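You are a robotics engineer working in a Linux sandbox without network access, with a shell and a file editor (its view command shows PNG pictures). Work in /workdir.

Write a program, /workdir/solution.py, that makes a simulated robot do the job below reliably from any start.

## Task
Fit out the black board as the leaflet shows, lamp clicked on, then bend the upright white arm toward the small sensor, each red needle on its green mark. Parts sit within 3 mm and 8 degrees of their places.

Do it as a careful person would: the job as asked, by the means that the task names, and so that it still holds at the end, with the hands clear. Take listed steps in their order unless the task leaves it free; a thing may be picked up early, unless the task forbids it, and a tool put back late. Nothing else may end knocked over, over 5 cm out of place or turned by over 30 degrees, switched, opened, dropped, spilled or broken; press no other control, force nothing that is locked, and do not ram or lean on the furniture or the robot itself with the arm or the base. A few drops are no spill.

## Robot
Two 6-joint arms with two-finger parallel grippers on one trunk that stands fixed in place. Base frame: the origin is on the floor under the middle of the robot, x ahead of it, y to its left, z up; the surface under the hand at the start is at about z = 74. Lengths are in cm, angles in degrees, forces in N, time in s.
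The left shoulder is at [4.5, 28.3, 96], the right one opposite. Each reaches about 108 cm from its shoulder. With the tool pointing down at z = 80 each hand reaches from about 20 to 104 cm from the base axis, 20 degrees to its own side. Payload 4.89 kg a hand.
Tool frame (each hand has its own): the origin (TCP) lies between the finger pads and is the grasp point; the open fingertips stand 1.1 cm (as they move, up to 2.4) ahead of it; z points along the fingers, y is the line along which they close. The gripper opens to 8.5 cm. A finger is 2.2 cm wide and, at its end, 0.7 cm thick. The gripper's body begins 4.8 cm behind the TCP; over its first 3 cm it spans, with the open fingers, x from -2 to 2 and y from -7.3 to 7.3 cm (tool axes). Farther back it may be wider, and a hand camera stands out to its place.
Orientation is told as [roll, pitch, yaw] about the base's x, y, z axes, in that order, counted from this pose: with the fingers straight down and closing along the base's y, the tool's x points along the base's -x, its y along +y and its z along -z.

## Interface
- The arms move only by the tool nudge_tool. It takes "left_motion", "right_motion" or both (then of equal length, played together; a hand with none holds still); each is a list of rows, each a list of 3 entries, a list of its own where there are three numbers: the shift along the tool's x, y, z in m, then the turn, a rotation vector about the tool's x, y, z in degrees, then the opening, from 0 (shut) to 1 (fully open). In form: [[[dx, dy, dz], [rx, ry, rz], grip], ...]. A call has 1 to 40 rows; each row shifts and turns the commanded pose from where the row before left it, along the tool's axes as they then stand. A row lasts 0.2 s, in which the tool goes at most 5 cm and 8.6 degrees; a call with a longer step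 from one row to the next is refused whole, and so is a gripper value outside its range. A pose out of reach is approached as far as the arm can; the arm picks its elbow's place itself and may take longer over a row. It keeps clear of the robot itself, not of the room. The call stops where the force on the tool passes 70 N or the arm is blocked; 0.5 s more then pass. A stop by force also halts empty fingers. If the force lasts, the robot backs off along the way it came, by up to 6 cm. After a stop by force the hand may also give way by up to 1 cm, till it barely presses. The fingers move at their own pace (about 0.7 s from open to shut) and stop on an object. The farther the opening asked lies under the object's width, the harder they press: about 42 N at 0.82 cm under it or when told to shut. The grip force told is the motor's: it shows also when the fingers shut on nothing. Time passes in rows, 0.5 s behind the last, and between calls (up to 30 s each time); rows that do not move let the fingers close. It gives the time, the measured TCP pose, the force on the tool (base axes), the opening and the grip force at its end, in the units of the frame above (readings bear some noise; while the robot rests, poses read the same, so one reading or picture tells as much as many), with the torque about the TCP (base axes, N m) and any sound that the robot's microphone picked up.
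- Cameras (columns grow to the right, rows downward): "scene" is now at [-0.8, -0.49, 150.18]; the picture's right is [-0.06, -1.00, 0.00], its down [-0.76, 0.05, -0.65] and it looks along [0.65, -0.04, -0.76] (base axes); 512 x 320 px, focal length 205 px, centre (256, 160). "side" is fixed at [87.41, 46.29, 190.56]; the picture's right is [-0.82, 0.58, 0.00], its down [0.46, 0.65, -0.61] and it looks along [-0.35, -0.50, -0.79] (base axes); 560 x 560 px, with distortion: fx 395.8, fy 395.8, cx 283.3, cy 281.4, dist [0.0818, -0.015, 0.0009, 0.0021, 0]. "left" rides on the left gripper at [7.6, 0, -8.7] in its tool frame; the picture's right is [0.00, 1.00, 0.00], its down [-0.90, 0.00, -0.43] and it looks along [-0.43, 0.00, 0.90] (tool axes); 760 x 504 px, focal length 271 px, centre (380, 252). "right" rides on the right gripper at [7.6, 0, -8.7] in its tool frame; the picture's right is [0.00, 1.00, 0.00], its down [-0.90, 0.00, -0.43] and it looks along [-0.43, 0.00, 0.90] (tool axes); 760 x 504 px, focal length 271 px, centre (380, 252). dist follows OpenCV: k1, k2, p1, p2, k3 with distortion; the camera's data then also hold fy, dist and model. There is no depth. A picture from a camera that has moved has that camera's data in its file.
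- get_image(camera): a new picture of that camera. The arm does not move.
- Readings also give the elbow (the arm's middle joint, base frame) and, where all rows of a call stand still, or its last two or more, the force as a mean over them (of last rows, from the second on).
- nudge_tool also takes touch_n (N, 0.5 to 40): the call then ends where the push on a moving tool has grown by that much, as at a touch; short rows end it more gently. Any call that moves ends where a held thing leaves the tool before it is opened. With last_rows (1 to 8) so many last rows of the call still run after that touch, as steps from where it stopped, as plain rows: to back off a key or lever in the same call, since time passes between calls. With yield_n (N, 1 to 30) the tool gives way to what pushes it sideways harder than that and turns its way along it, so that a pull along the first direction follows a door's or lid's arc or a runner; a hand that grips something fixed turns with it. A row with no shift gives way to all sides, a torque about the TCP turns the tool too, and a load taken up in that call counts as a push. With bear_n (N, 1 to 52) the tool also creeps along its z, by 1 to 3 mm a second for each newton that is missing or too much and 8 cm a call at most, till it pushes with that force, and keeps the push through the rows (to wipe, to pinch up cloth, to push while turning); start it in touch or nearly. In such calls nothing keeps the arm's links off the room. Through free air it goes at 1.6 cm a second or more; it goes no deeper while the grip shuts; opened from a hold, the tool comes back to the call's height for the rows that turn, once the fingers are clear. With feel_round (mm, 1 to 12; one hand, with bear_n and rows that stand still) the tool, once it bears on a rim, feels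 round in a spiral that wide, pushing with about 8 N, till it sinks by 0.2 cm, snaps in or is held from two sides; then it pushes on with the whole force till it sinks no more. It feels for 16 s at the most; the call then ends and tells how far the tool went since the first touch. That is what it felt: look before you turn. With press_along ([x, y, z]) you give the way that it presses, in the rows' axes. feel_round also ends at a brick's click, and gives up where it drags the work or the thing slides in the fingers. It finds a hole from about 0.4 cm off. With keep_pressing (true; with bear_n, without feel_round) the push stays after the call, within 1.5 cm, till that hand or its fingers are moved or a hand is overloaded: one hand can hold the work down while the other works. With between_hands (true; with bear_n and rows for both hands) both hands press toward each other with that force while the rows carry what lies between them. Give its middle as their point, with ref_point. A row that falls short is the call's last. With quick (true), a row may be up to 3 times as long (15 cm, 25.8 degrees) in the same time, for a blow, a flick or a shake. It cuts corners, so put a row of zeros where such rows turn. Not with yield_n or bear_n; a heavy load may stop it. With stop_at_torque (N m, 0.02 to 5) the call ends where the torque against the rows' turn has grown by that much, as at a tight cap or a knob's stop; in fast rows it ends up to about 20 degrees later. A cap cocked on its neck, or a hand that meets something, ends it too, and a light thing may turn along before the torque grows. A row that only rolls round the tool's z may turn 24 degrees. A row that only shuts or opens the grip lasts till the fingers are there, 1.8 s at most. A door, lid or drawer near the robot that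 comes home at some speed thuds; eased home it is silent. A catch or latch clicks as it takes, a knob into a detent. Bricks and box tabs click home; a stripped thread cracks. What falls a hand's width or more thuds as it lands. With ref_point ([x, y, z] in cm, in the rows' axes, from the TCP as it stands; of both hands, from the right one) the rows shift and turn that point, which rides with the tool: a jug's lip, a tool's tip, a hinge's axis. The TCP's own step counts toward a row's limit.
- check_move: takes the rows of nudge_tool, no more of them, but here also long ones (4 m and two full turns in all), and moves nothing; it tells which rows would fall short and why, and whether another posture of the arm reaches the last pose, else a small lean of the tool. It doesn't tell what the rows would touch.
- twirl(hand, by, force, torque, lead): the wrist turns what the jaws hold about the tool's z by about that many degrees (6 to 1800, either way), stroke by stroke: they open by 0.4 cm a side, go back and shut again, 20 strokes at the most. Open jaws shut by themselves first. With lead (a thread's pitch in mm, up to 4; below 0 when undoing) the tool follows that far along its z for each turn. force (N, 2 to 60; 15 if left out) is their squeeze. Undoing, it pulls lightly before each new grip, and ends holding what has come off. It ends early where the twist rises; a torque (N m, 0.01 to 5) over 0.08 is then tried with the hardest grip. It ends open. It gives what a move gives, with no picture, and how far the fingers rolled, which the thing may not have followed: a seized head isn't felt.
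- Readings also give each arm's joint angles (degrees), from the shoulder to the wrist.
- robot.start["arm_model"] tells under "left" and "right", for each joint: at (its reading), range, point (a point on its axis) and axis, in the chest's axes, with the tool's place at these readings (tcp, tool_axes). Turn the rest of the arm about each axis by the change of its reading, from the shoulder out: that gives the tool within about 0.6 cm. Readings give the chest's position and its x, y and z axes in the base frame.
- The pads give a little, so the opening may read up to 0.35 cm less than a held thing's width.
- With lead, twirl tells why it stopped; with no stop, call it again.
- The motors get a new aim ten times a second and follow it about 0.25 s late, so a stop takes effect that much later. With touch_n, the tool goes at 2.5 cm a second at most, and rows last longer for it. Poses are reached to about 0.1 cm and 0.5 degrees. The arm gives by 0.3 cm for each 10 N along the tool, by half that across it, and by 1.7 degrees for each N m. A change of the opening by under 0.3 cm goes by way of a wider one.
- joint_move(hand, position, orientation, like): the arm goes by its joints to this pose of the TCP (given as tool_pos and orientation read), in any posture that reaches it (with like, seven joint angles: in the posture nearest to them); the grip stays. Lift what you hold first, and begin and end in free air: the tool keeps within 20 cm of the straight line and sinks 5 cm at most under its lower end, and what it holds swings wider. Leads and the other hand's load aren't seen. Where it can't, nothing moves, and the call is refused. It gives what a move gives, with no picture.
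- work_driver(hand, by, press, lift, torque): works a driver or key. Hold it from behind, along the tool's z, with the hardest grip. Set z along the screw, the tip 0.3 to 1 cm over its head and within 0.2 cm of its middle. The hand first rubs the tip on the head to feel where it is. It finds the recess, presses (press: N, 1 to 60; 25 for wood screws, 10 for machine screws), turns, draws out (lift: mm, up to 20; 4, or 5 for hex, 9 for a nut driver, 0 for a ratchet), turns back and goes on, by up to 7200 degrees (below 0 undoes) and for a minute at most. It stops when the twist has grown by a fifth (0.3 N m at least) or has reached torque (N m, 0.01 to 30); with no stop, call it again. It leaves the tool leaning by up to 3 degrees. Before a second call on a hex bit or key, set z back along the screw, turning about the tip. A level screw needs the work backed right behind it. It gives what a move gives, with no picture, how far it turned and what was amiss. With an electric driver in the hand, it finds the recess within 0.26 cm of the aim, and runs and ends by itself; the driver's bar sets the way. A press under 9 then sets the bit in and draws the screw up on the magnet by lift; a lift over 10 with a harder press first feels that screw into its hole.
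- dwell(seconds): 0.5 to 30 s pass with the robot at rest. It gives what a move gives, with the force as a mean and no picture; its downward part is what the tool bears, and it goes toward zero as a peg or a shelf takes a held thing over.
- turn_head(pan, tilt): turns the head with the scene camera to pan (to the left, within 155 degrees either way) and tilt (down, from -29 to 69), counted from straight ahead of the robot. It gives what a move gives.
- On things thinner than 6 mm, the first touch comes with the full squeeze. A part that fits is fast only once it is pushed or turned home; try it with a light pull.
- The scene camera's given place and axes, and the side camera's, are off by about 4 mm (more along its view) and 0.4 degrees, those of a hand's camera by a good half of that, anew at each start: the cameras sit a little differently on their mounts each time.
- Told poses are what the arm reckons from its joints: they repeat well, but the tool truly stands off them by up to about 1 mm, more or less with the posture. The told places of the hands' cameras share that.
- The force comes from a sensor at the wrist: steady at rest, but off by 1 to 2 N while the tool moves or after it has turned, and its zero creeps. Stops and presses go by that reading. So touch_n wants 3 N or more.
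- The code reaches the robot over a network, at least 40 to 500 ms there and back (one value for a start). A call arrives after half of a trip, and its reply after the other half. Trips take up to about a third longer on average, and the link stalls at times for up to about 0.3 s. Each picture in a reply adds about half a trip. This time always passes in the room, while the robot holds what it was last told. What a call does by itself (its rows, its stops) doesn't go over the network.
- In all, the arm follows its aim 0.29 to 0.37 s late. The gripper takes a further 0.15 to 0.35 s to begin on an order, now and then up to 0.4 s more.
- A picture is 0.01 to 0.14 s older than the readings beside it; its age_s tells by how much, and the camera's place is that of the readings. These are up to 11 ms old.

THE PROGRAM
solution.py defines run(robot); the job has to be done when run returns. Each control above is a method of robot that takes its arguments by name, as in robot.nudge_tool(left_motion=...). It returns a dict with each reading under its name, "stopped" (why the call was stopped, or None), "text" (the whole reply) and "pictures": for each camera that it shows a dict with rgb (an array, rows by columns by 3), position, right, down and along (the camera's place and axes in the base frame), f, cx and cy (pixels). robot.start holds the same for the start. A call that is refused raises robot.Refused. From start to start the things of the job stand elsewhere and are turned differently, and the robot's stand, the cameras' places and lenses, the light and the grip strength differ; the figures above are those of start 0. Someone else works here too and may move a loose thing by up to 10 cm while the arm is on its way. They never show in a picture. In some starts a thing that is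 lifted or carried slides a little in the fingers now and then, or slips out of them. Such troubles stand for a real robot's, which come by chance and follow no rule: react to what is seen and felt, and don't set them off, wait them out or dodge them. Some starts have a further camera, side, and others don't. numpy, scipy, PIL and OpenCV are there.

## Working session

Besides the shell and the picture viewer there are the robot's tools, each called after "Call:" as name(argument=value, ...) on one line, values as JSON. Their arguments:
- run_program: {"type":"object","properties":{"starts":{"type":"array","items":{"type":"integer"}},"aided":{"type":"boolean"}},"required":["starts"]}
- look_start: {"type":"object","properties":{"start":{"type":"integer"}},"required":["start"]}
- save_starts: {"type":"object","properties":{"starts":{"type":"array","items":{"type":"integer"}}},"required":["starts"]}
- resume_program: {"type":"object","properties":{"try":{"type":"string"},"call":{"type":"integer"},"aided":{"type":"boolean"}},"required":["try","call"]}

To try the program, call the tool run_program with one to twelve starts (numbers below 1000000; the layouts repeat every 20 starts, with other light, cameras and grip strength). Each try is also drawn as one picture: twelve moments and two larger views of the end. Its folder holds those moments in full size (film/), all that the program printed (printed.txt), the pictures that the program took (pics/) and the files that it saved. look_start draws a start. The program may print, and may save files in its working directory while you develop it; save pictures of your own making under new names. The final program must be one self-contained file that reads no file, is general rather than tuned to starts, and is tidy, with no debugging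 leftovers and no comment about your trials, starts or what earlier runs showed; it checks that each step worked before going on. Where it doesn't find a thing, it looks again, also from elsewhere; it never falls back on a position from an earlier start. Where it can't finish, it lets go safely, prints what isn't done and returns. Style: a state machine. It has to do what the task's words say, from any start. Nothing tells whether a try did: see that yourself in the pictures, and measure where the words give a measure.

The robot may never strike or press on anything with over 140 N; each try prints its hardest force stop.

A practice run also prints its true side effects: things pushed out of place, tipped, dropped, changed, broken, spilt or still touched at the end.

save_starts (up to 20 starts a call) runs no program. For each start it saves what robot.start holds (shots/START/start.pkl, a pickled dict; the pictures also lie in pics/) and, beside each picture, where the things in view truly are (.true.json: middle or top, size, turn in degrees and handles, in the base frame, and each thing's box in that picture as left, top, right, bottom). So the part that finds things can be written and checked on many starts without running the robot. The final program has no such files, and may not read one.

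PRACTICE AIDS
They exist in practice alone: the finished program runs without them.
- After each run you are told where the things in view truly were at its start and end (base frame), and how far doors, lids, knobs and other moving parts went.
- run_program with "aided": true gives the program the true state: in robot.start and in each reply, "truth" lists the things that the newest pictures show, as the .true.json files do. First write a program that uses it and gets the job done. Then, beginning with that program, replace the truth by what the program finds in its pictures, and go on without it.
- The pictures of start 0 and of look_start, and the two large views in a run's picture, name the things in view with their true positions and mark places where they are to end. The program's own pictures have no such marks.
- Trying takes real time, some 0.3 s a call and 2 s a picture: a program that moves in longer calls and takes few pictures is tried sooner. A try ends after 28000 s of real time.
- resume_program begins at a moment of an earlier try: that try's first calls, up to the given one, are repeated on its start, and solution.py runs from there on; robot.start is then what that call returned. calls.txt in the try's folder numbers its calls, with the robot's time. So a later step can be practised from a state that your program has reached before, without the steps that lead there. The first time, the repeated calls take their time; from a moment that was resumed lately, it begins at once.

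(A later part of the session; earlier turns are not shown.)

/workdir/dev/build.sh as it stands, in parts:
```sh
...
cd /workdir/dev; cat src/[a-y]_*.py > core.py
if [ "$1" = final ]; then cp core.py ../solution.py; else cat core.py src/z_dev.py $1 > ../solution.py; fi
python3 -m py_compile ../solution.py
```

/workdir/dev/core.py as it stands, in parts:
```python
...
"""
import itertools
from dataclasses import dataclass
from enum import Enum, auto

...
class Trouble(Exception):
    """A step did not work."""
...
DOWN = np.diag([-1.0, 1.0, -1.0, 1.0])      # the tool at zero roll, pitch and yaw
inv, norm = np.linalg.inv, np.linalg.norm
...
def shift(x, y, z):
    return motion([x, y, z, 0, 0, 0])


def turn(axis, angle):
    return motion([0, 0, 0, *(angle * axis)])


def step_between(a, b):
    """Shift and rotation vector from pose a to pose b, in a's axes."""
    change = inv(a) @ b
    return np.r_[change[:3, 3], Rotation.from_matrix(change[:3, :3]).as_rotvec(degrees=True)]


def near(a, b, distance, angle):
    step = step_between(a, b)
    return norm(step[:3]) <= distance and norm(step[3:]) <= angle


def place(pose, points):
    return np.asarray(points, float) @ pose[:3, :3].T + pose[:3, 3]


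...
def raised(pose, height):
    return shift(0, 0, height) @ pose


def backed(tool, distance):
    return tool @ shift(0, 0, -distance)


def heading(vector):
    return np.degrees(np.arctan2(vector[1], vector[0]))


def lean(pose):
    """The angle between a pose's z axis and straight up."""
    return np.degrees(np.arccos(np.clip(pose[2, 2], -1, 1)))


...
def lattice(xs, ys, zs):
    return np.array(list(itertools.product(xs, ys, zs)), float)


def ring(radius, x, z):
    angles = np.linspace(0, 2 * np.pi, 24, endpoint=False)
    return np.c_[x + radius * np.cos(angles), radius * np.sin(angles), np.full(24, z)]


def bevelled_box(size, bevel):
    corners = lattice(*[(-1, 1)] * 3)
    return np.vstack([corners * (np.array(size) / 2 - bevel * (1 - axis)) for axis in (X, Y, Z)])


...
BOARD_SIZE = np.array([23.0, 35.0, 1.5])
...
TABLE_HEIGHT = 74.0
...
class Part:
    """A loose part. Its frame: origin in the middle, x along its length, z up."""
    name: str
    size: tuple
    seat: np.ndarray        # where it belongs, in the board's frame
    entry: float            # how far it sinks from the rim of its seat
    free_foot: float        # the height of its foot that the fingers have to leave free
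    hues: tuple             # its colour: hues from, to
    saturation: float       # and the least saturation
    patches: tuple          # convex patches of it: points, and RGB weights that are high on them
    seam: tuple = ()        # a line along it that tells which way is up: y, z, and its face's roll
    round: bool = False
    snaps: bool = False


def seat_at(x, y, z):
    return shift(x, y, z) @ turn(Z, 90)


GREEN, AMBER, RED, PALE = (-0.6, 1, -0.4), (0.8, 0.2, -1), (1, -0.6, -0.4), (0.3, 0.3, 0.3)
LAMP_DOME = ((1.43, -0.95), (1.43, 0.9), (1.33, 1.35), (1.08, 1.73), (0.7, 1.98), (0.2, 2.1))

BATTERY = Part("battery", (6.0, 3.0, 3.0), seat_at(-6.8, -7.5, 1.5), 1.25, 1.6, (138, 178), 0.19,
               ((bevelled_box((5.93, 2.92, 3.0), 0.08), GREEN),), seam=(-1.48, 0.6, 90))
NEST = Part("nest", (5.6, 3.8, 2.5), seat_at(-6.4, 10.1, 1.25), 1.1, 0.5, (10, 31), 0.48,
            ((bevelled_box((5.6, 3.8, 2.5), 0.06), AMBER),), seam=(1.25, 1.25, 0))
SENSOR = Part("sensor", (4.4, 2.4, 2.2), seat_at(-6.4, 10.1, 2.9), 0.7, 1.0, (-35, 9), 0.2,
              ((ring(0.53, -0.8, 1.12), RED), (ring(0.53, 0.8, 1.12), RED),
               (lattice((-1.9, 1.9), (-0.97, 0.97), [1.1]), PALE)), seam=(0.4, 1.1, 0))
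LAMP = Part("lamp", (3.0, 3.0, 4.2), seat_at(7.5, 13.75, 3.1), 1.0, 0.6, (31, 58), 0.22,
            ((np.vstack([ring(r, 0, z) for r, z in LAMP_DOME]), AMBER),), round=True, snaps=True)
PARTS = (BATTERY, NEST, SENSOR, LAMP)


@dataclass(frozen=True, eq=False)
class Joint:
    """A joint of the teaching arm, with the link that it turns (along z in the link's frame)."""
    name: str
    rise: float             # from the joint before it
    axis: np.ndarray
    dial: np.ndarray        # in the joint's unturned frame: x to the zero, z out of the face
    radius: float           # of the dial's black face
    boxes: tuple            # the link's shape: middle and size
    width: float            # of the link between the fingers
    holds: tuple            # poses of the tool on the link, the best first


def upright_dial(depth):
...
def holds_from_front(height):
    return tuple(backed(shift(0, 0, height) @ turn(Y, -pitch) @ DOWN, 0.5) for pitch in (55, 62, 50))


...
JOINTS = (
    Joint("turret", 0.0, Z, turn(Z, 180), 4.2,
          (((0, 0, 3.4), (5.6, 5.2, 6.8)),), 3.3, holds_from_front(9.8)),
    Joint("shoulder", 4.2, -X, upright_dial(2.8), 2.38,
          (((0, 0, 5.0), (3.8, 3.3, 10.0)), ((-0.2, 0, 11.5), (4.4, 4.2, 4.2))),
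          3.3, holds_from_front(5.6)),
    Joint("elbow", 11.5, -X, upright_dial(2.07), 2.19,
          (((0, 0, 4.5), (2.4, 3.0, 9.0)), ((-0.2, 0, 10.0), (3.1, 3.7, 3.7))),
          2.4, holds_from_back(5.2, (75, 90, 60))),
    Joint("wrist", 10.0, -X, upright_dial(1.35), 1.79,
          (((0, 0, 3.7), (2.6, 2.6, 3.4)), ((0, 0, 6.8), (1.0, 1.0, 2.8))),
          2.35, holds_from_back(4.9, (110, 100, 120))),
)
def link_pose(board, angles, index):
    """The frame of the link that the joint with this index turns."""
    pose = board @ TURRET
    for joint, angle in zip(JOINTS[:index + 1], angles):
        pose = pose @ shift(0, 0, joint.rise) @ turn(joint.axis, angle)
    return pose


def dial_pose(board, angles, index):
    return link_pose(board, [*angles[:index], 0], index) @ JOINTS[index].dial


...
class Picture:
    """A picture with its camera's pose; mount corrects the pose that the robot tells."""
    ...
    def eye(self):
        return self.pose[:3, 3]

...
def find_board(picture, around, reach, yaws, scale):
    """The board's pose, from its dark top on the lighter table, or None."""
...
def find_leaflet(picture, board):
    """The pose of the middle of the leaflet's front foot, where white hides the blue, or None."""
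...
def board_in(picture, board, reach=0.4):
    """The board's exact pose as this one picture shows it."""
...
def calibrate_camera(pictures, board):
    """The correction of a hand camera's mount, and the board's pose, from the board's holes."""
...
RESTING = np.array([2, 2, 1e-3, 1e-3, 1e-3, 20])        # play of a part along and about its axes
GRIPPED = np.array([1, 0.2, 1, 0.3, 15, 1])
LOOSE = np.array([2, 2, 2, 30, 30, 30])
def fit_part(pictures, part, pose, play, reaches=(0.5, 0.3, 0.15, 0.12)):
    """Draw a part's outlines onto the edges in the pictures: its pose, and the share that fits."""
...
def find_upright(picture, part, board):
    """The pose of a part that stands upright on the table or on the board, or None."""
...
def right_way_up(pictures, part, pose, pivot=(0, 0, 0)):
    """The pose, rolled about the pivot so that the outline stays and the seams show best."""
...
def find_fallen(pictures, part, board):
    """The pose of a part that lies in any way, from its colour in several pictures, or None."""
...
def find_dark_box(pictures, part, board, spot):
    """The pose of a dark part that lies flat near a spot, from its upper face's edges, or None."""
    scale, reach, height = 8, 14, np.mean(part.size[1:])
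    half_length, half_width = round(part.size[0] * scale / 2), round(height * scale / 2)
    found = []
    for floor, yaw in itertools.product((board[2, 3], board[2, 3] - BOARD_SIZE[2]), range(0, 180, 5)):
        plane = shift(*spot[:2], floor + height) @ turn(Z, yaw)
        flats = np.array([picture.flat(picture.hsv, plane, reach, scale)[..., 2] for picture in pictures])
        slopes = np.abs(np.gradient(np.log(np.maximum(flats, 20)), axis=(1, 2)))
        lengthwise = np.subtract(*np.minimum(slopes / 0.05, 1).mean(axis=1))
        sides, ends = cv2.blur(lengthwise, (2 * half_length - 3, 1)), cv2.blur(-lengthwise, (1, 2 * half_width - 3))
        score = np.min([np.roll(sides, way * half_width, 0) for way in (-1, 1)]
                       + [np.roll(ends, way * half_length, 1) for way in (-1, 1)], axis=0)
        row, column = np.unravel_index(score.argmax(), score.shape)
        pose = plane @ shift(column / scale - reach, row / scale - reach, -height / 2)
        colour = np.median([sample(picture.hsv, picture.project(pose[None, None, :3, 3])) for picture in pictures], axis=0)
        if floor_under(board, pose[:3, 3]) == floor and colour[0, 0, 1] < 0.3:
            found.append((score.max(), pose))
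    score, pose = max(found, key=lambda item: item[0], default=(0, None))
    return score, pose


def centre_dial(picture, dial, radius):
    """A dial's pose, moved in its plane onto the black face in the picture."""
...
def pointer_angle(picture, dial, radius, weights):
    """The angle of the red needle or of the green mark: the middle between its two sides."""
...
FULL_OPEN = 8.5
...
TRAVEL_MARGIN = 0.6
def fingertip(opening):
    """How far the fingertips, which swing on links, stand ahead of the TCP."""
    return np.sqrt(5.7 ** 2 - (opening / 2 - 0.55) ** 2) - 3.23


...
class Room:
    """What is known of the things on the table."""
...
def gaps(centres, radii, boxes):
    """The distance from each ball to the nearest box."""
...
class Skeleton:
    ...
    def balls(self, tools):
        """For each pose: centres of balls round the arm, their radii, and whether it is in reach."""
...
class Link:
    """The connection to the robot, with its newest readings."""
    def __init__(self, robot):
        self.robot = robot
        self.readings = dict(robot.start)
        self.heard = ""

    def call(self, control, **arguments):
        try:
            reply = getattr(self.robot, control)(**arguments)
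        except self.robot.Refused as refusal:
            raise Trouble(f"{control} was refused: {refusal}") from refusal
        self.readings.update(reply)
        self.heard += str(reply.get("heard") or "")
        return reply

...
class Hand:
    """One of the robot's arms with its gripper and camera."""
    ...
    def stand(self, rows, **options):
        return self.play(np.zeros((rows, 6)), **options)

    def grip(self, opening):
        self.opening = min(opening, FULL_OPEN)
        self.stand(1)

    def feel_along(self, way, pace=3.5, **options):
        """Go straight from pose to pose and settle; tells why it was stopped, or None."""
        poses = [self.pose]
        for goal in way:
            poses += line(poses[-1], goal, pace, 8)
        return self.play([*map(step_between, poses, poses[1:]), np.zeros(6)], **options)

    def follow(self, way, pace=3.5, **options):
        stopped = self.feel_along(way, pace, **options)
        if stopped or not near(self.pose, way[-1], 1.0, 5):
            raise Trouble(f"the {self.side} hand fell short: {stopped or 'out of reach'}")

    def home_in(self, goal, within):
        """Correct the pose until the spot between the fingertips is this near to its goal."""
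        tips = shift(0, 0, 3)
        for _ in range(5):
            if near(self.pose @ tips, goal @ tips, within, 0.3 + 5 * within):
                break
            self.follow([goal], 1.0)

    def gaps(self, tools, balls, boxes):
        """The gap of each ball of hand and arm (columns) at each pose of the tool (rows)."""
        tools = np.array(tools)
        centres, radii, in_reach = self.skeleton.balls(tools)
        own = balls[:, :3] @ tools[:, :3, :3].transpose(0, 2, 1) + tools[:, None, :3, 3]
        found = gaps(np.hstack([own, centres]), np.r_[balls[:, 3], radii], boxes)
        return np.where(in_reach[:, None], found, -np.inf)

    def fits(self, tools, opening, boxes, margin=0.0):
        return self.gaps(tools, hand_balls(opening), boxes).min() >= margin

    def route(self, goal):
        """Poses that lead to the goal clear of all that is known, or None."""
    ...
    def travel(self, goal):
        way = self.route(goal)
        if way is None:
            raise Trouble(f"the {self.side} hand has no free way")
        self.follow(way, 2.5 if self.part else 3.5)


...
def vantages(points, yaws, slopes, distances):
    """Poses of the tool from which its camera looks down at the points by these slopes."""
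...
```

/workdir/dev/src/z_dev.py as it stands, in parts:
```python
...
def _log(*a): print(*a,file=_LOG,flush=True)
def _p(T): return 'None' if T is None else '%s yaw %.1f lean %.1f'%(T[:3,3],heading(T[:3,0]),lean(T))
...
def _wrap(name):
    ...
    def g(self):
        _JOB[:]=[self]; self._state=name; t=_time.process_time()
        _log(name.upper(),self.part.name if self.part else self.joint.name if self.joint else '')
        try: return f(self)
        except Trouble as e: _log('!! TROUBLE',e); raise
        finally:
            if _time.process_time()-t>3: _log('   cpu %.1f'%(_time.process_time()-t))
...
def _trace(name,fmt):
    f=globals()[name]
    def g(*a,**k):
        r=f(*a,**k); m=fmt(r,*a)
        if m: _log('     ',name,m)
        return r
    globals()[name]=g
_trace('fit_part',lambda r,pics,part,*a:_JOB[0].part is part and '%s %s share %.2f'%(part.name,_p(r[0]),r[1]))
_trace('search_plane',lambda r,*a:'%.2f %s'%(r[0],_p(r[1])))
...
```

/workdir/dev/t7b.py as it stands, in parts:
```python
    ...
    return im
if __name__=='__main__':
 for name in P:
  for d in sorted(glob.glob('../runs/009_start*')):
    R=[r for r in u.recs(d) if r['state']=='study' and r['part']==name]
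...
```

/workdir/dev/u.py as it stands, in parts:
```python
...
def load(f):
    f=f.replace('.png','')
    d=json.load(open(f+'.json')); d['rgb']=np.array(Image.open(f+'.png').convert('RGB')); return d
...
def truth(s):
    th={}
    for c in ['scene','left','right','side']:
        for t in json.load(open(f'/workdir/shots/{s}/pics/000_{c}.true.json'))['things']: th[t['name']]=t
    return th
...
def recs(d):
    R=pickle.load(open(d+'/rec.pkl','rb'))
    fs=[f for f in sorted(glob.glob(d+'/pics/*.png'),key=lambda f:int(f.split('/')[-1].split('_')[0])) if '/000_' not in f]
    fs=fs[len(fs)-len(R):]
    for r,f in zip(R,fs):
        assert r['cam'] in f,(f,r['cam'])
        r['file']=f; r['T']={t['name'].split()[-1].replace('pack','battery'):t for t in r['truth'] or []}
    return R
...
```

```bash
cd /workdir/dev && python3 - <<'E'
s=open('src/a_model.py').read()
s=s.replace("    free_foot: float        # the height of its foot that the fingers have to leave free\n","    depths: tuple           # how far the fingertips may pass its middle, the best first\n")
s=s.replace("    round: bool = False\n","    dark: bool = False      # its colour shows on its top alone\n    round: bool = False\n")
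a=s.index("BATTERY = Part("); b=s.index("PARTS = (")
s=s[:a]+'''BATTERY = Part(
    "battery", (6.0, 3.0, 3.0), seat_at(-6.8, -7.5, 1.5), entry=1.25, depths=(0.5, -0.1, -0.75),
    hues=(138, 178), saturation=0.19, patches=((bevelled_box((5.93, 2.92, 3.0), 0.08), GREEN),),
    seam=(-1.48, 0.6, 90))
NEST = Part(
    "nest", (5.6, 3.8, 2.5), seat_at(-6.4, 10.1, 1.25), entry=1.1, depths=(0.75, 0.1, -0.5),
    hues=(10, 31), saturation=0.48, patches=((bevelled_box((5.6, 3.8, 2.5), 0.06), AMBER),),
    seam=(1.25, 1.25, 0))
SENSOR = Part(
    "sensor", (4.4, 2.4, 2.2), seat_at(-6.4, 10.1, 2.9), entry=0.7, depths=(0.1, -0.12, -0.35, -0.6),
    hues=(-35, 9), saturation=0.2,
    patches=((ring(0.53, -0.8, 1.12), RED), (ring(0.53, 0.8, 1.12), RED),
             (lattice((-1.9, 1.9), (-0.97, 0.97), [1.1]), PALE)),
    seam=(0.4, 1.1, 0), dark=True)
LAMP = Part(
    "lamp", (3.0, 3.0, 4.2), seat_at(7.5, 13.75, 3.1), entry=1.0, depths=(1.5, 0.55, 0.25, -0.1),
    hues=(31, 58), saturation=0.22, patches=((np.vstack([ring(r, 0, z) for r, z in LAMP_DOME]), AMBER),),
    round=True, snaps=True)
'''+s[b:]
open('src/a_model.py','w').write(s)

s=open('src/b_vision.py').read()
s=s.replace("GRIPPED = np.array([1, 0.2, 1, 0.3, 15, 1])","GRIPPED = np.array([1.0, 1, 1, 1, 1, 1])")
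s=s.replace('''    return score, pose


def centre_dial''','''    return right_way_up(pictures, part, pose) if score > 0.22 else None


def levelled(part, pose):
    """A part's pose, made upright if it nearly is; a round part is spun till its y is level."""
    if lean(pose) < 4:
        return shift(*pose[:3, 3]) @ turn(Z, 0 if part.round else heading(pose[:3, 0]))
    if part.round:
        return shift(*pose[:3, 3]) @ turn(Z, heading(pose[:3, 2])) @ turn(Y, lean(pose))
    return pose


def centre_dial''')
open('src/b_vision.py','w').write(s)

s=open('src/c_robot.py').read()
s=s.replace('''        centres, radii, in_reach = self.skeleton.balls(tools)
''','''        centres, radii, in_reach = self.skeleton.balls(tools)
        in_reach &= np.abs(tools[:, 1, 3] + self.rest[1, 3]) > 24       # the other hand rests there
''')
open('src/c_robot.py','w').write(s)
E
cat > src/d_job.py <<'E'


# ---------------------------------------------------------------- choosing a grasp

STAND_OFF = 5.0         # from where the hand looks at a part to where it grips
HOVER = 0.7             # from a part's foot to the rim of its seat while it is lined up


@dataclass
class Transfer:
    """How a part is to be taken, and where to."""
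    hand: Hand
    grasp: np.ndarray       # the tool's pose in the part's frame
    width: float
    opening: float
    goal: np.ndarray        # the part's pose in the board's frame
    final: bool             # into its seat, or just to a better place to take it from


def grasps(part, source, goal, steepest):
    """Rank, width and pose (in the part's frame) of the grasps that lean little at both ends."""
    sides = [turn(Z, yaw) for yaw in range(0, 360, 20 if part.round else 90)]
    if not part.round:
        sides += [turn(X, 90), turn(X, -90)]
    for side, tilt in itertools.product(sides, range(-180, 180, 9)):
        tool = side @ turn(Y, tilt) @ DOWN
        leans = [180 - lean(pose @ tool) for pose in (source, goal)]
        if max(leans) > steepest:
            continue
        width = part.size[np.abs(side[:3, 1]).argmax()]
        for depth, aside in itertools.product(part.depths, (0,) if width == part.size[0] else (0, -0.8, 0.8)):
            rank = (round(norm(leans) / 20 - 2 * depth), -depth, width, abs(aside))
            yield rank, width, shift(aside, 0, 0) @ backed(tool, fingertip(width) - depth)


def awkwardness(tool):
    """Low where the hand's camera is on the robot's side and the wrist is little wound."""
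    return heading(-tool[:3, 0]) ** 2


def can_work(hand, tool, width, opening, boxes):
    """Whether the hand can come to this pose, shut or open there, and leave again."""
    return (hand.fits([tool, backed(tool, 2)], opening, boxes) and hand.fits([tool], width, boxes)
            and hand.fits([backed(tool, STAND_OFF), raised(tool, 4)], opening, boxes, TRAVEL_MARGIN))


def best_goal(hand, goals, grasp, width, boxes):
    """The goal at which the hand lets go of a part most easily, or None."""
    return next((goal for goal in sorted(goals, key=lambda goal: round(awkwardness(goal @ grasp)))
                 if can_work(hand, hand.room.board @ goal @ grasp, width, width + 1.0, boxes)), None)


def free_spots(room, part, roll=0):
    """Poses on the bare board, in its frame, with room for the fingers all round."""
    stance = turn(Y if part.round else X, roll)
    boxes = tuple(column[2:] for column in room.boxes(without=part))
    spots = lattice(np.arange(-7.0, 8), np.arange(-2.0, 13), [np.abs(stance[2, :3]) @ part.size / 2])
    spots = spots[gaps(place(room.board, spots * [1, 1, 0]), max(part.size) / 2 + 2.0, boxes) > 0]
    spots = sorted(spots, key=lambda spot: norm(spot[:2] - [-3, 2]))
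    return [shift(*spot) @ turn(Z, yaw) @ stance for spot in spots[:25:6] for yaw in range(0, 360, 45)]


def transfers(hands, room, part):
    """The ways to move a part, the best first: into its seat, else upright, else less overturned."""
    source, boxes = room.parts[part], room.boxes(without=part)
    aims = [([part.seat @ turn(Z, yaw) for yaw in range(0, 360, 20 if part.round else 180)], True)]
    aims += [(free_spots(room, part, roll), False) for roll in (0, 90, -90, 180) if abs(roll) < lean(source) + 30]
    for goals, final in aims:
        choices = []
        for hand, slack, (rank, width, grasp) in itertools.product(
                hands, (2.4, 1.2), grasps(part, source, goals[0], 4 if final else 65)):
            cost = (awkwardness(source @ grasp) + final * min(awkwardness(goal @ grasp) for goal in goals)
                    + 1000 * norm(source[:3, 3] - hand.skeleton.base))
            choices.append(((*rank, -slack, cost), hand, grasp, width, width + slack))
        for _, hand, grasp, width, opening in sorted(choices, key=lambda choice: choice[0]):
            if can_work(hand, source @ grasp, width, opening, boxes):
                goal = best_goal(hand, goals, grasp, width, boxes)
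                if goal is not None:
                    yield Transfer(hand, grasp, width, opening, goal, final)


# ---------------------------------------------------------------- the job

class State(Enum):
    SURVEY = auto()
    CALIBRATE = auto()
    NEXT_STEP = auto()
    SEARCH = auto()
    APPROACH = auto()
    GRASP = auto()
    CARRY = auto()
    ALIGN = auto()
    INSERT = auto()
    PUT_ASIDE = auto()
    SET_DOWN = auto()
    RELEASE = auto()
    CHECK_PART = auto()
    READ_DIAL = auto()
    BEND = auto()
    INSPECT = auto()
    RECOVER = auto()
    GIVE_UP = auto()
    DONE = auto()


class Job:
    """The state machine. Each state is the method of its name and returns the next state."""

    TRIES = 14              # for each part and each joint
    TROUBLES = 20           # in all
    MID_MARK = 1.8          # degrees from the middle of a green mark: aimed for
    ON_MARK = 2.8           # and still well within it

    def __init__(self, robot):
        self.link = Link(robot)
        self.room = Room()
        self.hands = [Hand(self.link, self.room, side) for side in ("right", "left")]
        self.hand = self.hands[0]           # the working hand
        self.part = self.joint = None       # the step in hand
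        self.transfer = None
        self.hover = None                   # the tool's pose with the part lined up over its seat
        self.done = {}                      # parts with their poses on the board, joints with their angles
        self.marks = {}
        self.uninspected = list(PARTS)
        self.tries, self.fumbles = Counter(), Counter()
        self.alignments = self.troubles = 0

    def run(self):
        state = State.SURVEY
        while state is not State.DONE:
            try:
                state = getattr(self, state.name.lower())()
            except Exception as trouble:
                print(f"{state.name}: {trouble}")
                self.troubles += 1
                state = State.RECOVER if self.troubles < self.TROUBLES else State.GIVE_UP

    # ------------------------------------------------------------ shared moves

    def use(self, hand):
        """Make this the working hand; the other one goes to rest first."""
        if hand is not self.hand:
            self.park()
            self.hand = hand

    def park(self):
        if not near(self.hand.pose, self.hand.rest, 2, 5):
            self.hand.travel(self.hand.rest)

    def look_from(self, tools, hands):
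        """A picture from the first of these poses that one of the hands can get to, or None."""
        tools, boxes = list(tools), self.room.boxes()
        for hand in hands:
            fitting = (tool for tool in tools if hand.fits([tool], hand.width, boxes, TRAVEL_MARGIN))
            for tool in itertools.islice(fitting, 4):
                if hand.route(tool):
                    self.use(hand)
                    hand.travel(tool)
                    return hand.picture()
        return None

    def note_other_parts(self, picture):
        """Note where the loose parts stand whose turn has not come, so as to keep clear of them."""
        for part in PARTS:
            if part is not self.part and part not in self.done:
                pose = find_upright(picture, part, self.hand.board)
                if pose is not None:
                    self.room.parts[part] = levelled(part, pose)

    def spent(self, step):
        self.tries[step] += 1
        return self.tries[step] > self.TRIES

    # ------------------------------------------------------------ getting to know the table

    def survey(self):
        """Find the board with the head's camera, clear the view, and find the leaflet."""
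        around = shift(65, 0, TABLE_HEIGHT + BOARD_SIZE[2])
        for gaze in (None, (0, 50), (20, 50), (-20, 50)):
            if gaze:
                self.link.call("turn_head", pan=gaze[0], tilt=gaze[1])
            board = find_board(self.link.picture("scene"), around, 40, range(-40, 41, 2), 2)
            if board is None:
                continue
            self.room.board = board
            for hand in self.hands:
                self.use(hand)
            self.park()
            picture = self.link.picture("scene")
            board = find_board(picture, board, 4, np.arange(-4, 4.1, 0.5), 4)
            leaflet = None if board is None else find_leaflet(picture, board)
            if leaflet is not None:
                self.room.board, self.room.leaflet = board, inv(board) @ leaflet
                break
        if self.room.board is None:
            raise Trouble("the board does not show")
        return State.CALIBRATE

    def calibrate(self):
        """Look at the board from several sides with each hand, to learn how its camera sits."""
        for hand in reversed(self.hands):
            if hand.board is not None:
                continue
            self.use(hand)
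            hand.grip(FULL_OPEN)
            pictures = []
            for height, yaw, pitch in ((20, 0, 0), (10, -70, 0), (10, 0, -25), (10, 70, 0)):
                spots = lattice((-3, -7, -11, -15), 5 * hand.outward + np.array([0, 4, -4]),
                                [height + self.troubles % 5])
                tools = [self.room.board @ shift(*spot) @ turn(Z, yaw) @ turn(Y, pitch) @ DOWN for spot in spots]
                pictures += filter(None, [self.look_from(tools, [hand])])
            if len(pictures) < 3:
                raise Trouble(f"the {hand.side} camera does not get over the board")
            board = find_board(pictures[0], self.room.board, 4, np.arange(-4, 4.1, 0.5), 6)
            if board is None:
                raise Trouble(f"the {hand.side} camera does not show the board")
            hand.mount, hand.board = calibrate_camera(pictures, board)
            self.room.board = hand.board
            for picture in pictures:
                self.note_other_parts(picture)
        return State.NEXT_STEP

    def next_step(self):
        """Find every part first, then take the leaflet's steps in their order."""
        unseen = [part for part in PARTS if part not in self.room.parts]
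        self.part = next((part for part in unseen or PARTS if part not in self.done), None)
        self.joint = next((joint for joint in JOINTS if joint not in self.done), None)
        if self.part:
            return State.SEARCH if unseen else State.APPROACH
        return State.READ_DIAL if self.joint else State.INSPECT

    def study(self, spot, hand):
        """Look at a spot from all sides: the pose of the part if it is near there, else None."""
        pictures = []
        for yaws in ((-45, 0, 45), (90, 135, -90, -135)):
            for yaw in yaws:
                tools = vantages(spot + 2.5 * CORNERS, [yaw], (52, 66), (18, 24, 30))
                pictures += filter(None, [self.look_from(tools, [hand])])
            pose = find_fallen(pictures, self.part, hand.board)
            if pose is not None and lean(pose) < 4 and len(pictures) > 2:
                break
        if pose is None and self.part.dark and len(pictures) > 2:
            return find_dark_box(pictures, self.part, hand.board, spot)
        return pose

    def search(self):
        """Look for the part where it was last seen, then all round the board."""
        part, board = self.part, self.room.board
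        last = place(inv(board), self.room.parts.get(part, board)[:3, 3])
        around = sorted(lattice((-16, 6, 26), (-33, -11, 11, 33), [1]), key=lambda spot: norm(spot - last))
        for count, spot in enumerate(place(board, [[*last[:2], 1], *around])):
            hands = sorted(self.hands, key=lambda hand: norm(hand.skeleton.base - spot))
            for hand in hands[:1] if count else hands:
                pose = self.study(spot, hand)
                if pose is not None and lean(pose) > 4 and norm(pose[:3, 3] - spot) > 7:
                    pose = self.study(pose[:3, 3], hand)
                if pose is None:
                    continue
                self.room.parts[part] = levelled(part, board @ inv(hand.board) @ pose)
                if in_seat(part, inv(hand.board) @ pose) and (self.link.snapped or not part.snaps):
                    self.done[part] = part.seat
                return State.NEXT_STEP
        print(f"The {part.name} is nowhere to be seen.")
        return State.GIVE_UP

    # ------------------------------------------------------------ fitting a part

    def approach(self):
        """Choose hand and grasp, go over the part, and see that it is still there."""
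        part, source = self.part, self.room.parts[self.part]
        if self.spent(part):
            return State.GIVE_UP
        choices = list(itertools.islice(transfers(self.hands, self.room, part), 1 + self.fumbles[part] ** 2 // 2))
        if not choices:
            print(f"No hand can take the {part.name} where it is.")
            self.tries[part] += 4
            return State.SEARCH
        self.transfer, hand = choices[-1], choices[-1].hand
        self.use(hand)
        hand.grip(self.transfer.opening)
        source = hand.board @ inv(self.room.board) @ source
        hand.travel(backed(source @ self.transfer.grasp, STAND_OFF))
        if lean(source) > 4:
            return State.GRASP
        picture = hand.picture()
        self.note_other_parts(picture)
        seen, share = fit_part([picture], part, source, RESTING, (0.8, 0.5, 0.3, 0.15, 0.12))
        if share < 0.65:
            return State.SEARCH
        self.room.parts[part] = self.room.board @ inv(hand.board) @ seen
        clear = hand.fits([self.room.parts[part] @ self.transfer.grasp], self.transfer.opening,
                          self.room.boxes(without=part), -0.1)
        return State.GRASP if clear and near(seen, source, 0.5, 8) else State.APPROACH

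    def grasp(self):
        """Go down round the part, grip it, see that it is the way it was, and lift it."""
        hand, part = self.hand, self.part
        source = hand.board @ inv(self.room.board) @ self.room.parts[part]
        tool = source @ self.transfer.grasp
        hand.follow([backed(tool, STAND_OFF - 1), tool], 0.5, touch_n=6)
        hand.home_in(tool, 0.1)
        if lean(source) < 4:
            picture = hand.picture()
            self.note_other_parts(picture)
            seen, share = fit_part([picture], part, source, RESTING)
            if share < 0.5 or not near(seen, source, 0.5, 10):
                raise Trouble(f"the {part.name} has moved")
        hand.grip(0)
        if abs(hand.width - self.transfer.width) > 0.45:
            raise Trouble(f"the fingers missed the {part.name}")
        hand.part, hand.held = part, inv(hand.pose) @ source
        hand.follow([raised(hand.pose, 3.0)], 1.0)
        self.alignments = 0
        return State.CARRY

    def hover_pose(self, board):
        """Where the tool holds the part just over its goal."""
        entry = self.part.entry if self.transfer.final else 0
        goal = self.transfer.goal
        if self.part is SENSOR and self.transfer.final:
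            goal = self.done[NEST] @ inv(NEST.seat) @ goal
        return board @ raised(goal, entry + HOVER) @ inv(self.hand.held)

    def carry(self):
        self.hand.travel(raised(self.hover_pose(self.hand.board), 0.7))
        if abs(self.hand.width - self.transfer.width) > 0.5:
            raise Trouble(f"the {self.part.name} has slipped")
        return State.ALIGN if self.transfer.final else State.SET_DOWN

    def align(self):
        """See the part in the fingers and the board in one picture, and line them up."""
        hand, part = self.hand, self.part
        self.alignments += 1
        if self.alignments > 6:
            raise Trouble(f"the {part.name} does not go in")
        picture, tool = hand.picture(), hand.pose
        pose, share = fit_part([picture], part, tool @ hand.held, GRIPPED)
        if share > 0.55:
            hand.held = inv(tool) @ pose
        if share <= 0.55 or not near(hand.held, inv(self.transfer.grasp), 1.0, 10):
            raise Trouble(f"the {part.name} has slid in the fingers")
        self.hover = self.hover_pose(board_in(picture, hand.board))
        if not near(tool, self.hover, 0.4, 4):
            hand.follow([self.hover], 0.5, touch_n=6)
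            return State.ALIGN
        hand.home_in(self.hover, 0.03)
        return State.INSERT

    def insert(self):
        """Lower the part into its seat, feel for the way in if it stops short, and push it home."""
        hand, part = self.hand, self.part
        self.link.snapped = False

        def proud():
            return hand.pose[2, 3] - self.hover[2, 3] + HOVER + part.entry

        hand.feel_along([raised(hand.pose, -proud() - 0.4)], 0.2, touch_n=5)
        if proud() > 0.3:
            hand.stand(2, bear_n=30 if part.snaps else 10, feel_round=2 + self.alignments // 4)
        if part.snaps and proud() < 0.5 and not self.link.snapped:
            hand.stand(8, bear_n=30)
        if proud() < 0.35 and (self.link.snapped or not part.snaps):
            return State.RELEASE
        hand.follow([raised(hand.pose, HOVER + part.entry - proud())], 0.5)
        return State.ALIGN

    def put_aside(self):
        """Choose a free spot for the part in the fingers, to take it anew from there."""
        hand, transfer = self.hand, self.transfer
        transfer.final = False
        hand.follow([raised(hand.pose, 2.0)], 1.0)
        transfer.goal = best_goal(hand, free_spots(self.room, self.part), inv(hand.held), hand.width,
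                                  self.room.boxes(without=self.part))
        if transfer.goal is None:
            raise Trouble(f"there is no free spot for the {self.part.name}")
        return State.CARRY

    def set_down(self):
        if not self.hand.feel_along([raised(self.hand.pose, -3.5)], 0.2, touch_n=4):
            raise Trouble(f"the {self.part.name} did not touch down")
        return State.RELEASE

    def release(self):
        hand, part = self.hand, self.part
        self.room.parts[part] = self.room.board @ self.transfer.goal
        hand.grip(hand.width + 1.0)
        hand.part = None
        hand.follow([backed(hand.pose, STAND_OFF)], 1.5)
        if self.transfer.final:
            return State.CHECK_PART
        return State.APPROACH if lean(self.transfer.goal) < 4 else State.SEARCH

    def seated(self, picture, part):
        """The part's pose on the board, if the picture shows it in its seat, else None."""
        board = board_in(picture, self.hand.board)
        pose, share = fit_part([picture], part, board @ part.seat, RESTING, (0.25, 0.15, 0.12))
        return inv(board) @ pose if share > 0.5 and in_seat(part, inv(board) @ pose) else None

    def check_part(self):
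        pose = self.seated(self.hand.picture(), self.part)
        if pose is None:
            return State.SEARCH
        self.done[self.part] = pose
        return State.NEXT_STEP

    # ------------------------------------------------------------ bending the teaching arm

    def measure_joint(self, joint):
        """Read a joint's dial, note its angle, and return how far it is from its mark.

        Where the link ends in another dial, that dial's place gives the angle more finely.
        """
        index, angles = JOINTS.index(joint), self.room.angles
        shown = range(index, min(index + 2, len(JOINTS))) if index else [index]
        rims = np.vstack([place(dial_pose(self.room.board, angles, i), ring(JOINTS[i].radius + 0.5, 0, 0))
                          for i in shown])
        yaws = heading(self.room.board[:3, 0]) + angles[0] + np.roll([0, -15, 15, -30], -self.fumbles[joint])
        slopes = (25, 35, 45) if index else (50, 40)
        picture = self.look_from(vantages(rims, yaws, slopes, (17, 20, 24, 28)), self.hands)
        if picture is None:
            raise Trouble(f"no camera gets in front of the {joint.name}'s dial")
        hub = dial = dial_pose(self.hand.board, angles, index)
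        if index:
            dial = centre_dial(picture, dial, joint.radius)
        angles[index] = pointer_angle(picture, dial @ shift(0, 0, 0.08), joint.radius, RED)
        if joint not in self.marks:
            self.marks[joint] = pointer_angle(picture, dial, joint.radius, GREEN)
        if len(shown) > 1:
            seen = centre_dial(picture, dial_pose(self.hand.board, angles, index + 1), JOINTS[index + 1].radius)
            angles[index] = heading(place(inv(dial if index > 1 else hub), seen[:3, 3]))
        return self.marks[joint] - angles[index]

    def read_dial(self):
        allowed = self.MID_MARK if self.tries[self.joint] < 3 else self.ON_MARK - 0.3
        if abs(self.measure_joint(self.joint)) < allowed:
            self.done[self.joint] = self.marks[self.joint]
            return State.NEXT_STEP
        return State.GIVE_UP if self.spent(self.joint) else State.BEND

    def bend(self):
        """Take the joint's link and lead it round the joint's axis to the mark."""
        joint, index, angles = self.joint, JOINTS.index(self.joint), self.room.angles
        error = self.marks[joint] - angles[index]
        aim = self.marks[joint] + np.sign(error) * joint.lag
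        sweep = [[*angles[:index], angle, *angles[index + 1:]]
                 for angle in np.linspace(angles[index], aim, int(abs(error) / 3) + 2)]
        rooms = [self.room.boxes(angles=stage) for stage in sweep]
        opening = joint.width + 3.4
        for hand, hold in itertools.product(self.hands, joint.holds):
            arc = [link_pose(hand.board, stage, index) @ hold for stage in sweep]
            if all(hand.fits([tool, backed(tool, 3), backed(tool, 7)], opening, boxes)
                   for tool, boxes in zip(arc, rooms)):
                break
        else:
            raise Trouble(f"no hand can lead the {joint.name}")
        self.use(hand)
        hand.grip(opening)
        hand.travel(backed(arc[0], 7))
        hand.follow(arc[:1], 0.5, touch_n=8)
        hand.home_in(arc[0], 0.1)
        hand.grip(0)
        if abs(hand.width - joint.width) > 0.5:
            raise Trouble(f"the fingers missed the {joint.name}'s link")
        stopped = hand.feel_along(arc[1:], touch_n=40)
        self.room.angles = sweep[np.argmin([norm(tool - hand.pose) for tool in arc])]
        hand.grip(opening)
        hand.follow([backed(hand.pose, 7)], 1.5)
        if stopped:
            raise Trouble(f"the {joint.name} resists: {stopped}")
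        return State.READ_DIAL

    # ------------------------------------------------------------ ending

    def inspect(self):
        """Look over all the work once more; what is not right is taken up again."""
        while self.uninspected:
            part = self.uninspected.pop(0)
            tools = vantages(place(self.room.board @ part.seat, 3 * CORNERS), (0, -45, 45), (55, 45), (22, 27))
            picture = self.look_from(tools, self.hands)
            if picture is not None and self.seated(picture, part) is None:
                del self.done[part]
                self.part = part
                return State.SEARCH
        for self.joint in JOINTS:
            if abs(self.measure_joint(self.joint)) > self.ON_MARK:
                del self.done[self.joint]
                return State.NEXT_STEP
        self.park()
        print("The board is fitted out and each needle is on its mark.")
        return State.DONE

    def let_go(self):
        """Set down what the working hand holds, open it and draw it back."""
        hand = self.hand
        if hand.part:
            if hand.width > 1.0:
                hand.feel_along([raised(hand.pose, -15)], 0.4, touch_n=4)
            self.room.parts[hand.part] = hand.pose @ hand.held
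            hand.part = None
        hand.grip(max(hand.opening, hand.width + 1.5) if hand.opening < 1 else hand.opening)
        hand.feel_along([backed(hand.pose, STAND_OFF)], 0.5, touch_n=10)

    def recover(self):
        """Get the hand free after a step that did not work, and take that step up again."""
        if any(hand.board is None for hand in self.hands):
            return State.SURVEY
        self.fumbles[self.part or self.joint] += 1
        if self.hand.part and self.hand.width > 1.0 and self.transfer.final:
            return State.PUT_ASIDE
        self.let_go()
        return State.SEARCH if self.part else State.NEXT_STEP

    def give_up(self):
        try:
            if self.room.board is not None:
                self.let_go()
                self.park()
        except Exception as trouble:
            print(f"GIVE_UP: {trouble}")
        print("Not done:", ", ".join(step.name for step in PARTS + JOINTS if step not in self.done) or "the last look")
        return State.DONE


def run(robot):
    Job(robot).run()
E
python3 - <<'E'
s=open('src/a_model.py').read()
s=s.replace("import itertools\n","import itertools\nfrom collections import Counter\n")
s=s.replace('''def bevelled_box(size, bevel):
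    corners = lattice(*[(-1, 1)] * 3)
    return np.vstack([corners *''','''CORNERS = lattice(*[(-1, 1)] * 3)


def bevelled_box(size, bevel):
    return np.vstack([CORNERS *''')
s=s.replace('''PARTS = (BATTERY, NEST, SENSOR, LAMP)
''','''PARTS = (BATTERY, NEST, SENSOR, LAMP)


def in_seat(part, pose):
    """Whether a pose on the board is the part's seat, either way round."""
    return any(near(pose @ turn(Z, yaw), part.seat, 0.25, 6) for yaw in range(0, 360, 5 if part.round else 180))
''')
s=s.replace("    holds: tuple            # poses of the tool on the link, the best first\n","    holds: tuple            # poses of the tool on the link, the best first\n    lag: float              # by which the link stays behind the hand that leads it\n")
s=s.replace("holds_from_front(9.8))","holds_from_front(9.8), 0.0)").replace("holds_from_front(5.6))","holds_from_front(5.6), 1.4)").replace("(75, 90, 60)))","(75, 90, 60)), 0.8)").replace("(110, 100, 120)))","(110, 100, 120)), 0.5)")
open('src/a_model.py','w').write(s)
s=open('src/c_robot.py').read()
s=s.replace('self.heard = ""','self.snapped = False').replace('self.heard += str(reply.get("heard") or "")','self.snapped |= any(sound in str(reply.get("heard")) for sound in ("snap", "click"))')
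open('src/c_robot.py','w').write(s)
s=open('src/z_dev.py').read()
a=s.index("_trace('fit_part'")
s=s[:a]+'''_trace('fit_part',lambda r,pics,part,*a:_JOB[0].part is part and len(pics)==1 and '%s %s share %.2f'%(part.name,_p(r[0]),r[1]) or _JOB[0]._state=='inspect' and '%s %s share %.2f'%(part.name,step_between(a[0],r[0]),r[1]))
_trace('search_plane',lambda r,*a:'%.2f %s'%(r[0],_p(r[1])))
_trace('calibrate_camera',lambda r,*a:'%s %s'%(step_between(np.eye(4),r[0]),_p(r[1])))
_trace('pointer_angle',lambda r,*a:'%.1f'%r)
_trace('centre_dial',lambda r,p,d,*a:'%s'%step_between(d,r)[:2])
_trace('find_fallen',lambda r,p,*a:'%d %s'%(len(p),_p(r)))
_trace('find_dark_box',lambda r,p,*a:'%d %s'%(len(p),_p(r)))
_transfers=transfers
def transfers(*a):
    for r in _transfers(*a):
        _log('      transfer %s grasp %s w %.1f open %.1f goal %s final %s'%(r.hand.side,_p(r.grasp@DOWN),r.width,r.opening,_p(r.goal),r.final)); yield r
_mj=Job.measure_joint
def _m(self,j):
    e=_mj(self,j); t=[t['now'] for t in self.link.readings.get('truth') or [] if t['name'].endswith(j.name)]
    _log('      MEAS',self._state,j.name,'%.1f mark %.1f true'%(self.room.angles[JOINTS.index(j)],self.marks[j]),*t); return e
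Job.measure_joint=_m
'''
s=s.replace("except Trouble as e: _log('!! TROUBLE',e); raise","except Trouble as e: _log('!! TROUBLE',e); raise\n        except Exception: import traceback; _log('!! CRASH',traceback.format_exc()); raise")
open('src/z_dev.py','w').write(s)
E
./build.sh; cat > t10.py <<'E'
from core import *
import u,glob,time,pickle,re
np.set_printoptions(suppress=True,precision=2,linewidth=200)
P={p.name:p for p in PARTS}
class Rb: pass
def job_for(d,R):
    s=int(d.split('start')[-1]); rb=Rb(); rb.start=pickle.load(open(f'../shots/{s%20}/start.pkl','rb')); j=Job(rb)
    j.room.board=R['board']; L=u.truth(s%20)['leaflet']
    j.room.leaflet=inv(j.room.board)@shift(*L['centre'][:2],74)@turn(Z,L['yaw']+90)@shift(-9.65,0,0)
    return j
if __name__=='__main__':
 for name in P:
  for d in sorted(glob.glob('../runs/009_start*')):
    R=[r for r in u.recs(d) if r['state']=='study' and r['part']==name]; part=P[name]; T=R[3]['T'][name]
    pics=[Picture(u.load(r['file']),r['mount']) for r in R]
    pose=find_fallen(pics,part,R[0]['board'])
    if pose is None: pose=find_dark_box(pics,part,R[0]['board'],T['centre'])
    j=job_for(d,R[0]); j.room.parts={q:j.room.board@q.seat for q in PARTS[:PARTS.index(part)]}; j.room.parts[part]=levelled(part,pose)
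    t=time.time(); r=next(transfers(j.hands,j.room,part),None)
    if T['tilt'] or not r or not r.final: print(name,d[-7:],T['tilt'],r and '%s w %.1f/%.1f depth %.2f leans %.0f %.0f goal lean %.0f'%(r.hand.side,r.width,r.opening,fingertip(r.width)-inv(r.grasp)[2,3],180-lean(j.room.parts[part]@r.grasp),180-lean(r.goal@r.grasp),lean(r.goal)),'%.1fs'%(time.time()-t))
E
python3 t10.py
```

```text
Traceback (most recent call last):
  File "/workdir/dev/t10.py", line 18, in <module>
    j=job_for(d,R[0]); j.room.parts={q:j.room.board@q.seat for q in PARTS[:PARTS.index(part)]}; j.room.parts[part]=levelled(part,pose)
  File "/workdir/dev/t10.py", line 8, in job_for
    j.room.board=R['board']; L=u.truth(s%20)['leaflet']
                               ~~~~~~~~~~~~~^^^^^^^^^^^
KeyError: 'leaflet'
```

```bash
cd /workdir/dev; ls; wc -l src/*; cat build.sh; cat t10.py
```

```text
build.sh
cal0.py
col.py
core.py
ins.py
lib0.py
meas.py
meas2.py
mont.py
moves.py
slides.py
src
t1.py
t10.py
t2.py
t3.py
t4.py
t5.py
t6.py
t7.py
t7b.py
t8.py
t9.py
u.py
x_drop.py
  223 src/a_model.py
  376 src/b_vision.py
  274 src/c_robot.py
  525 src/d_job.py
   57 src/z_dev.py
 1455 total
#!/bin/bash
cd /workdir/dev; cat src/[a-y]_*.py > core.py
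if [ "$1" = final ]; then cp core.py ../solution.py; else cat core.py src/z_dev.py $1 > ../solution.py; fi
python3 -m py_compile ../solution.py
from core import *
import u,glob,time,pickle,re
np.set_printoptions(suppress=True,precision=2,linewidth=200)
P={p.name:p for p in PARTS}
class Rb: pass
def job_for(d,R):
    s=int(d.split('start')[-1]); rb=Rb(); rb.start=pickle.load(open(f'../shots/{s%20}/start.pkl','rb')); j=Job(rb)
    j.room.board=R['board']; L=u.truth(s%20)['leaflet']
    j.room.leaflet=inv(j.room.board)@shift(*L['centre'][:2],74)@turn(Z,L['yaw']+90)@shift(-9.65,0,0)
    return j
if __name__=='__main__':
 for name in P:
  for d in sorted(glob.glob('../runs/009_start*')):
    R=[r for r in u.recs(d) if r['state']=='study' and r['part']==name]; part=P[name]; T=R[3]['T'][name]
    pics=[Picture(u.load(r['file']),r['mount']) for r in R]
    pose=find_fallen(pics,part,R[0]['board'])
    if pose is None: pose=find_dark_box(pics,part,R[0]['board'],T['centre'])
    j=job_for(d,R[0]); j.room.parts={q:j.room.board@q.seat for q in PARTS[:PARTS.index(part)]}; j.room.parts[part]=levelled(part,pose)
    t=time.time(); r=next(transfers(j.hands,j.room,part),None)
    if T['tilt'] or not r or not r.final: print(name,d[-7:],T['tilt'],r and '%s w %.1f/%.1f depth %.2f leans %.0f %.0f goal lean %.0f'%(r.hand.side,r.width,r.opening,fingertip(r.width)-inv(r.grasp)[2,3],180-lean(j.room.parts[part]@r.grasp),180-lean(r.goal@r.grasp),lean(r.goal)),'%.1fs'%(time.time()-t))
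```

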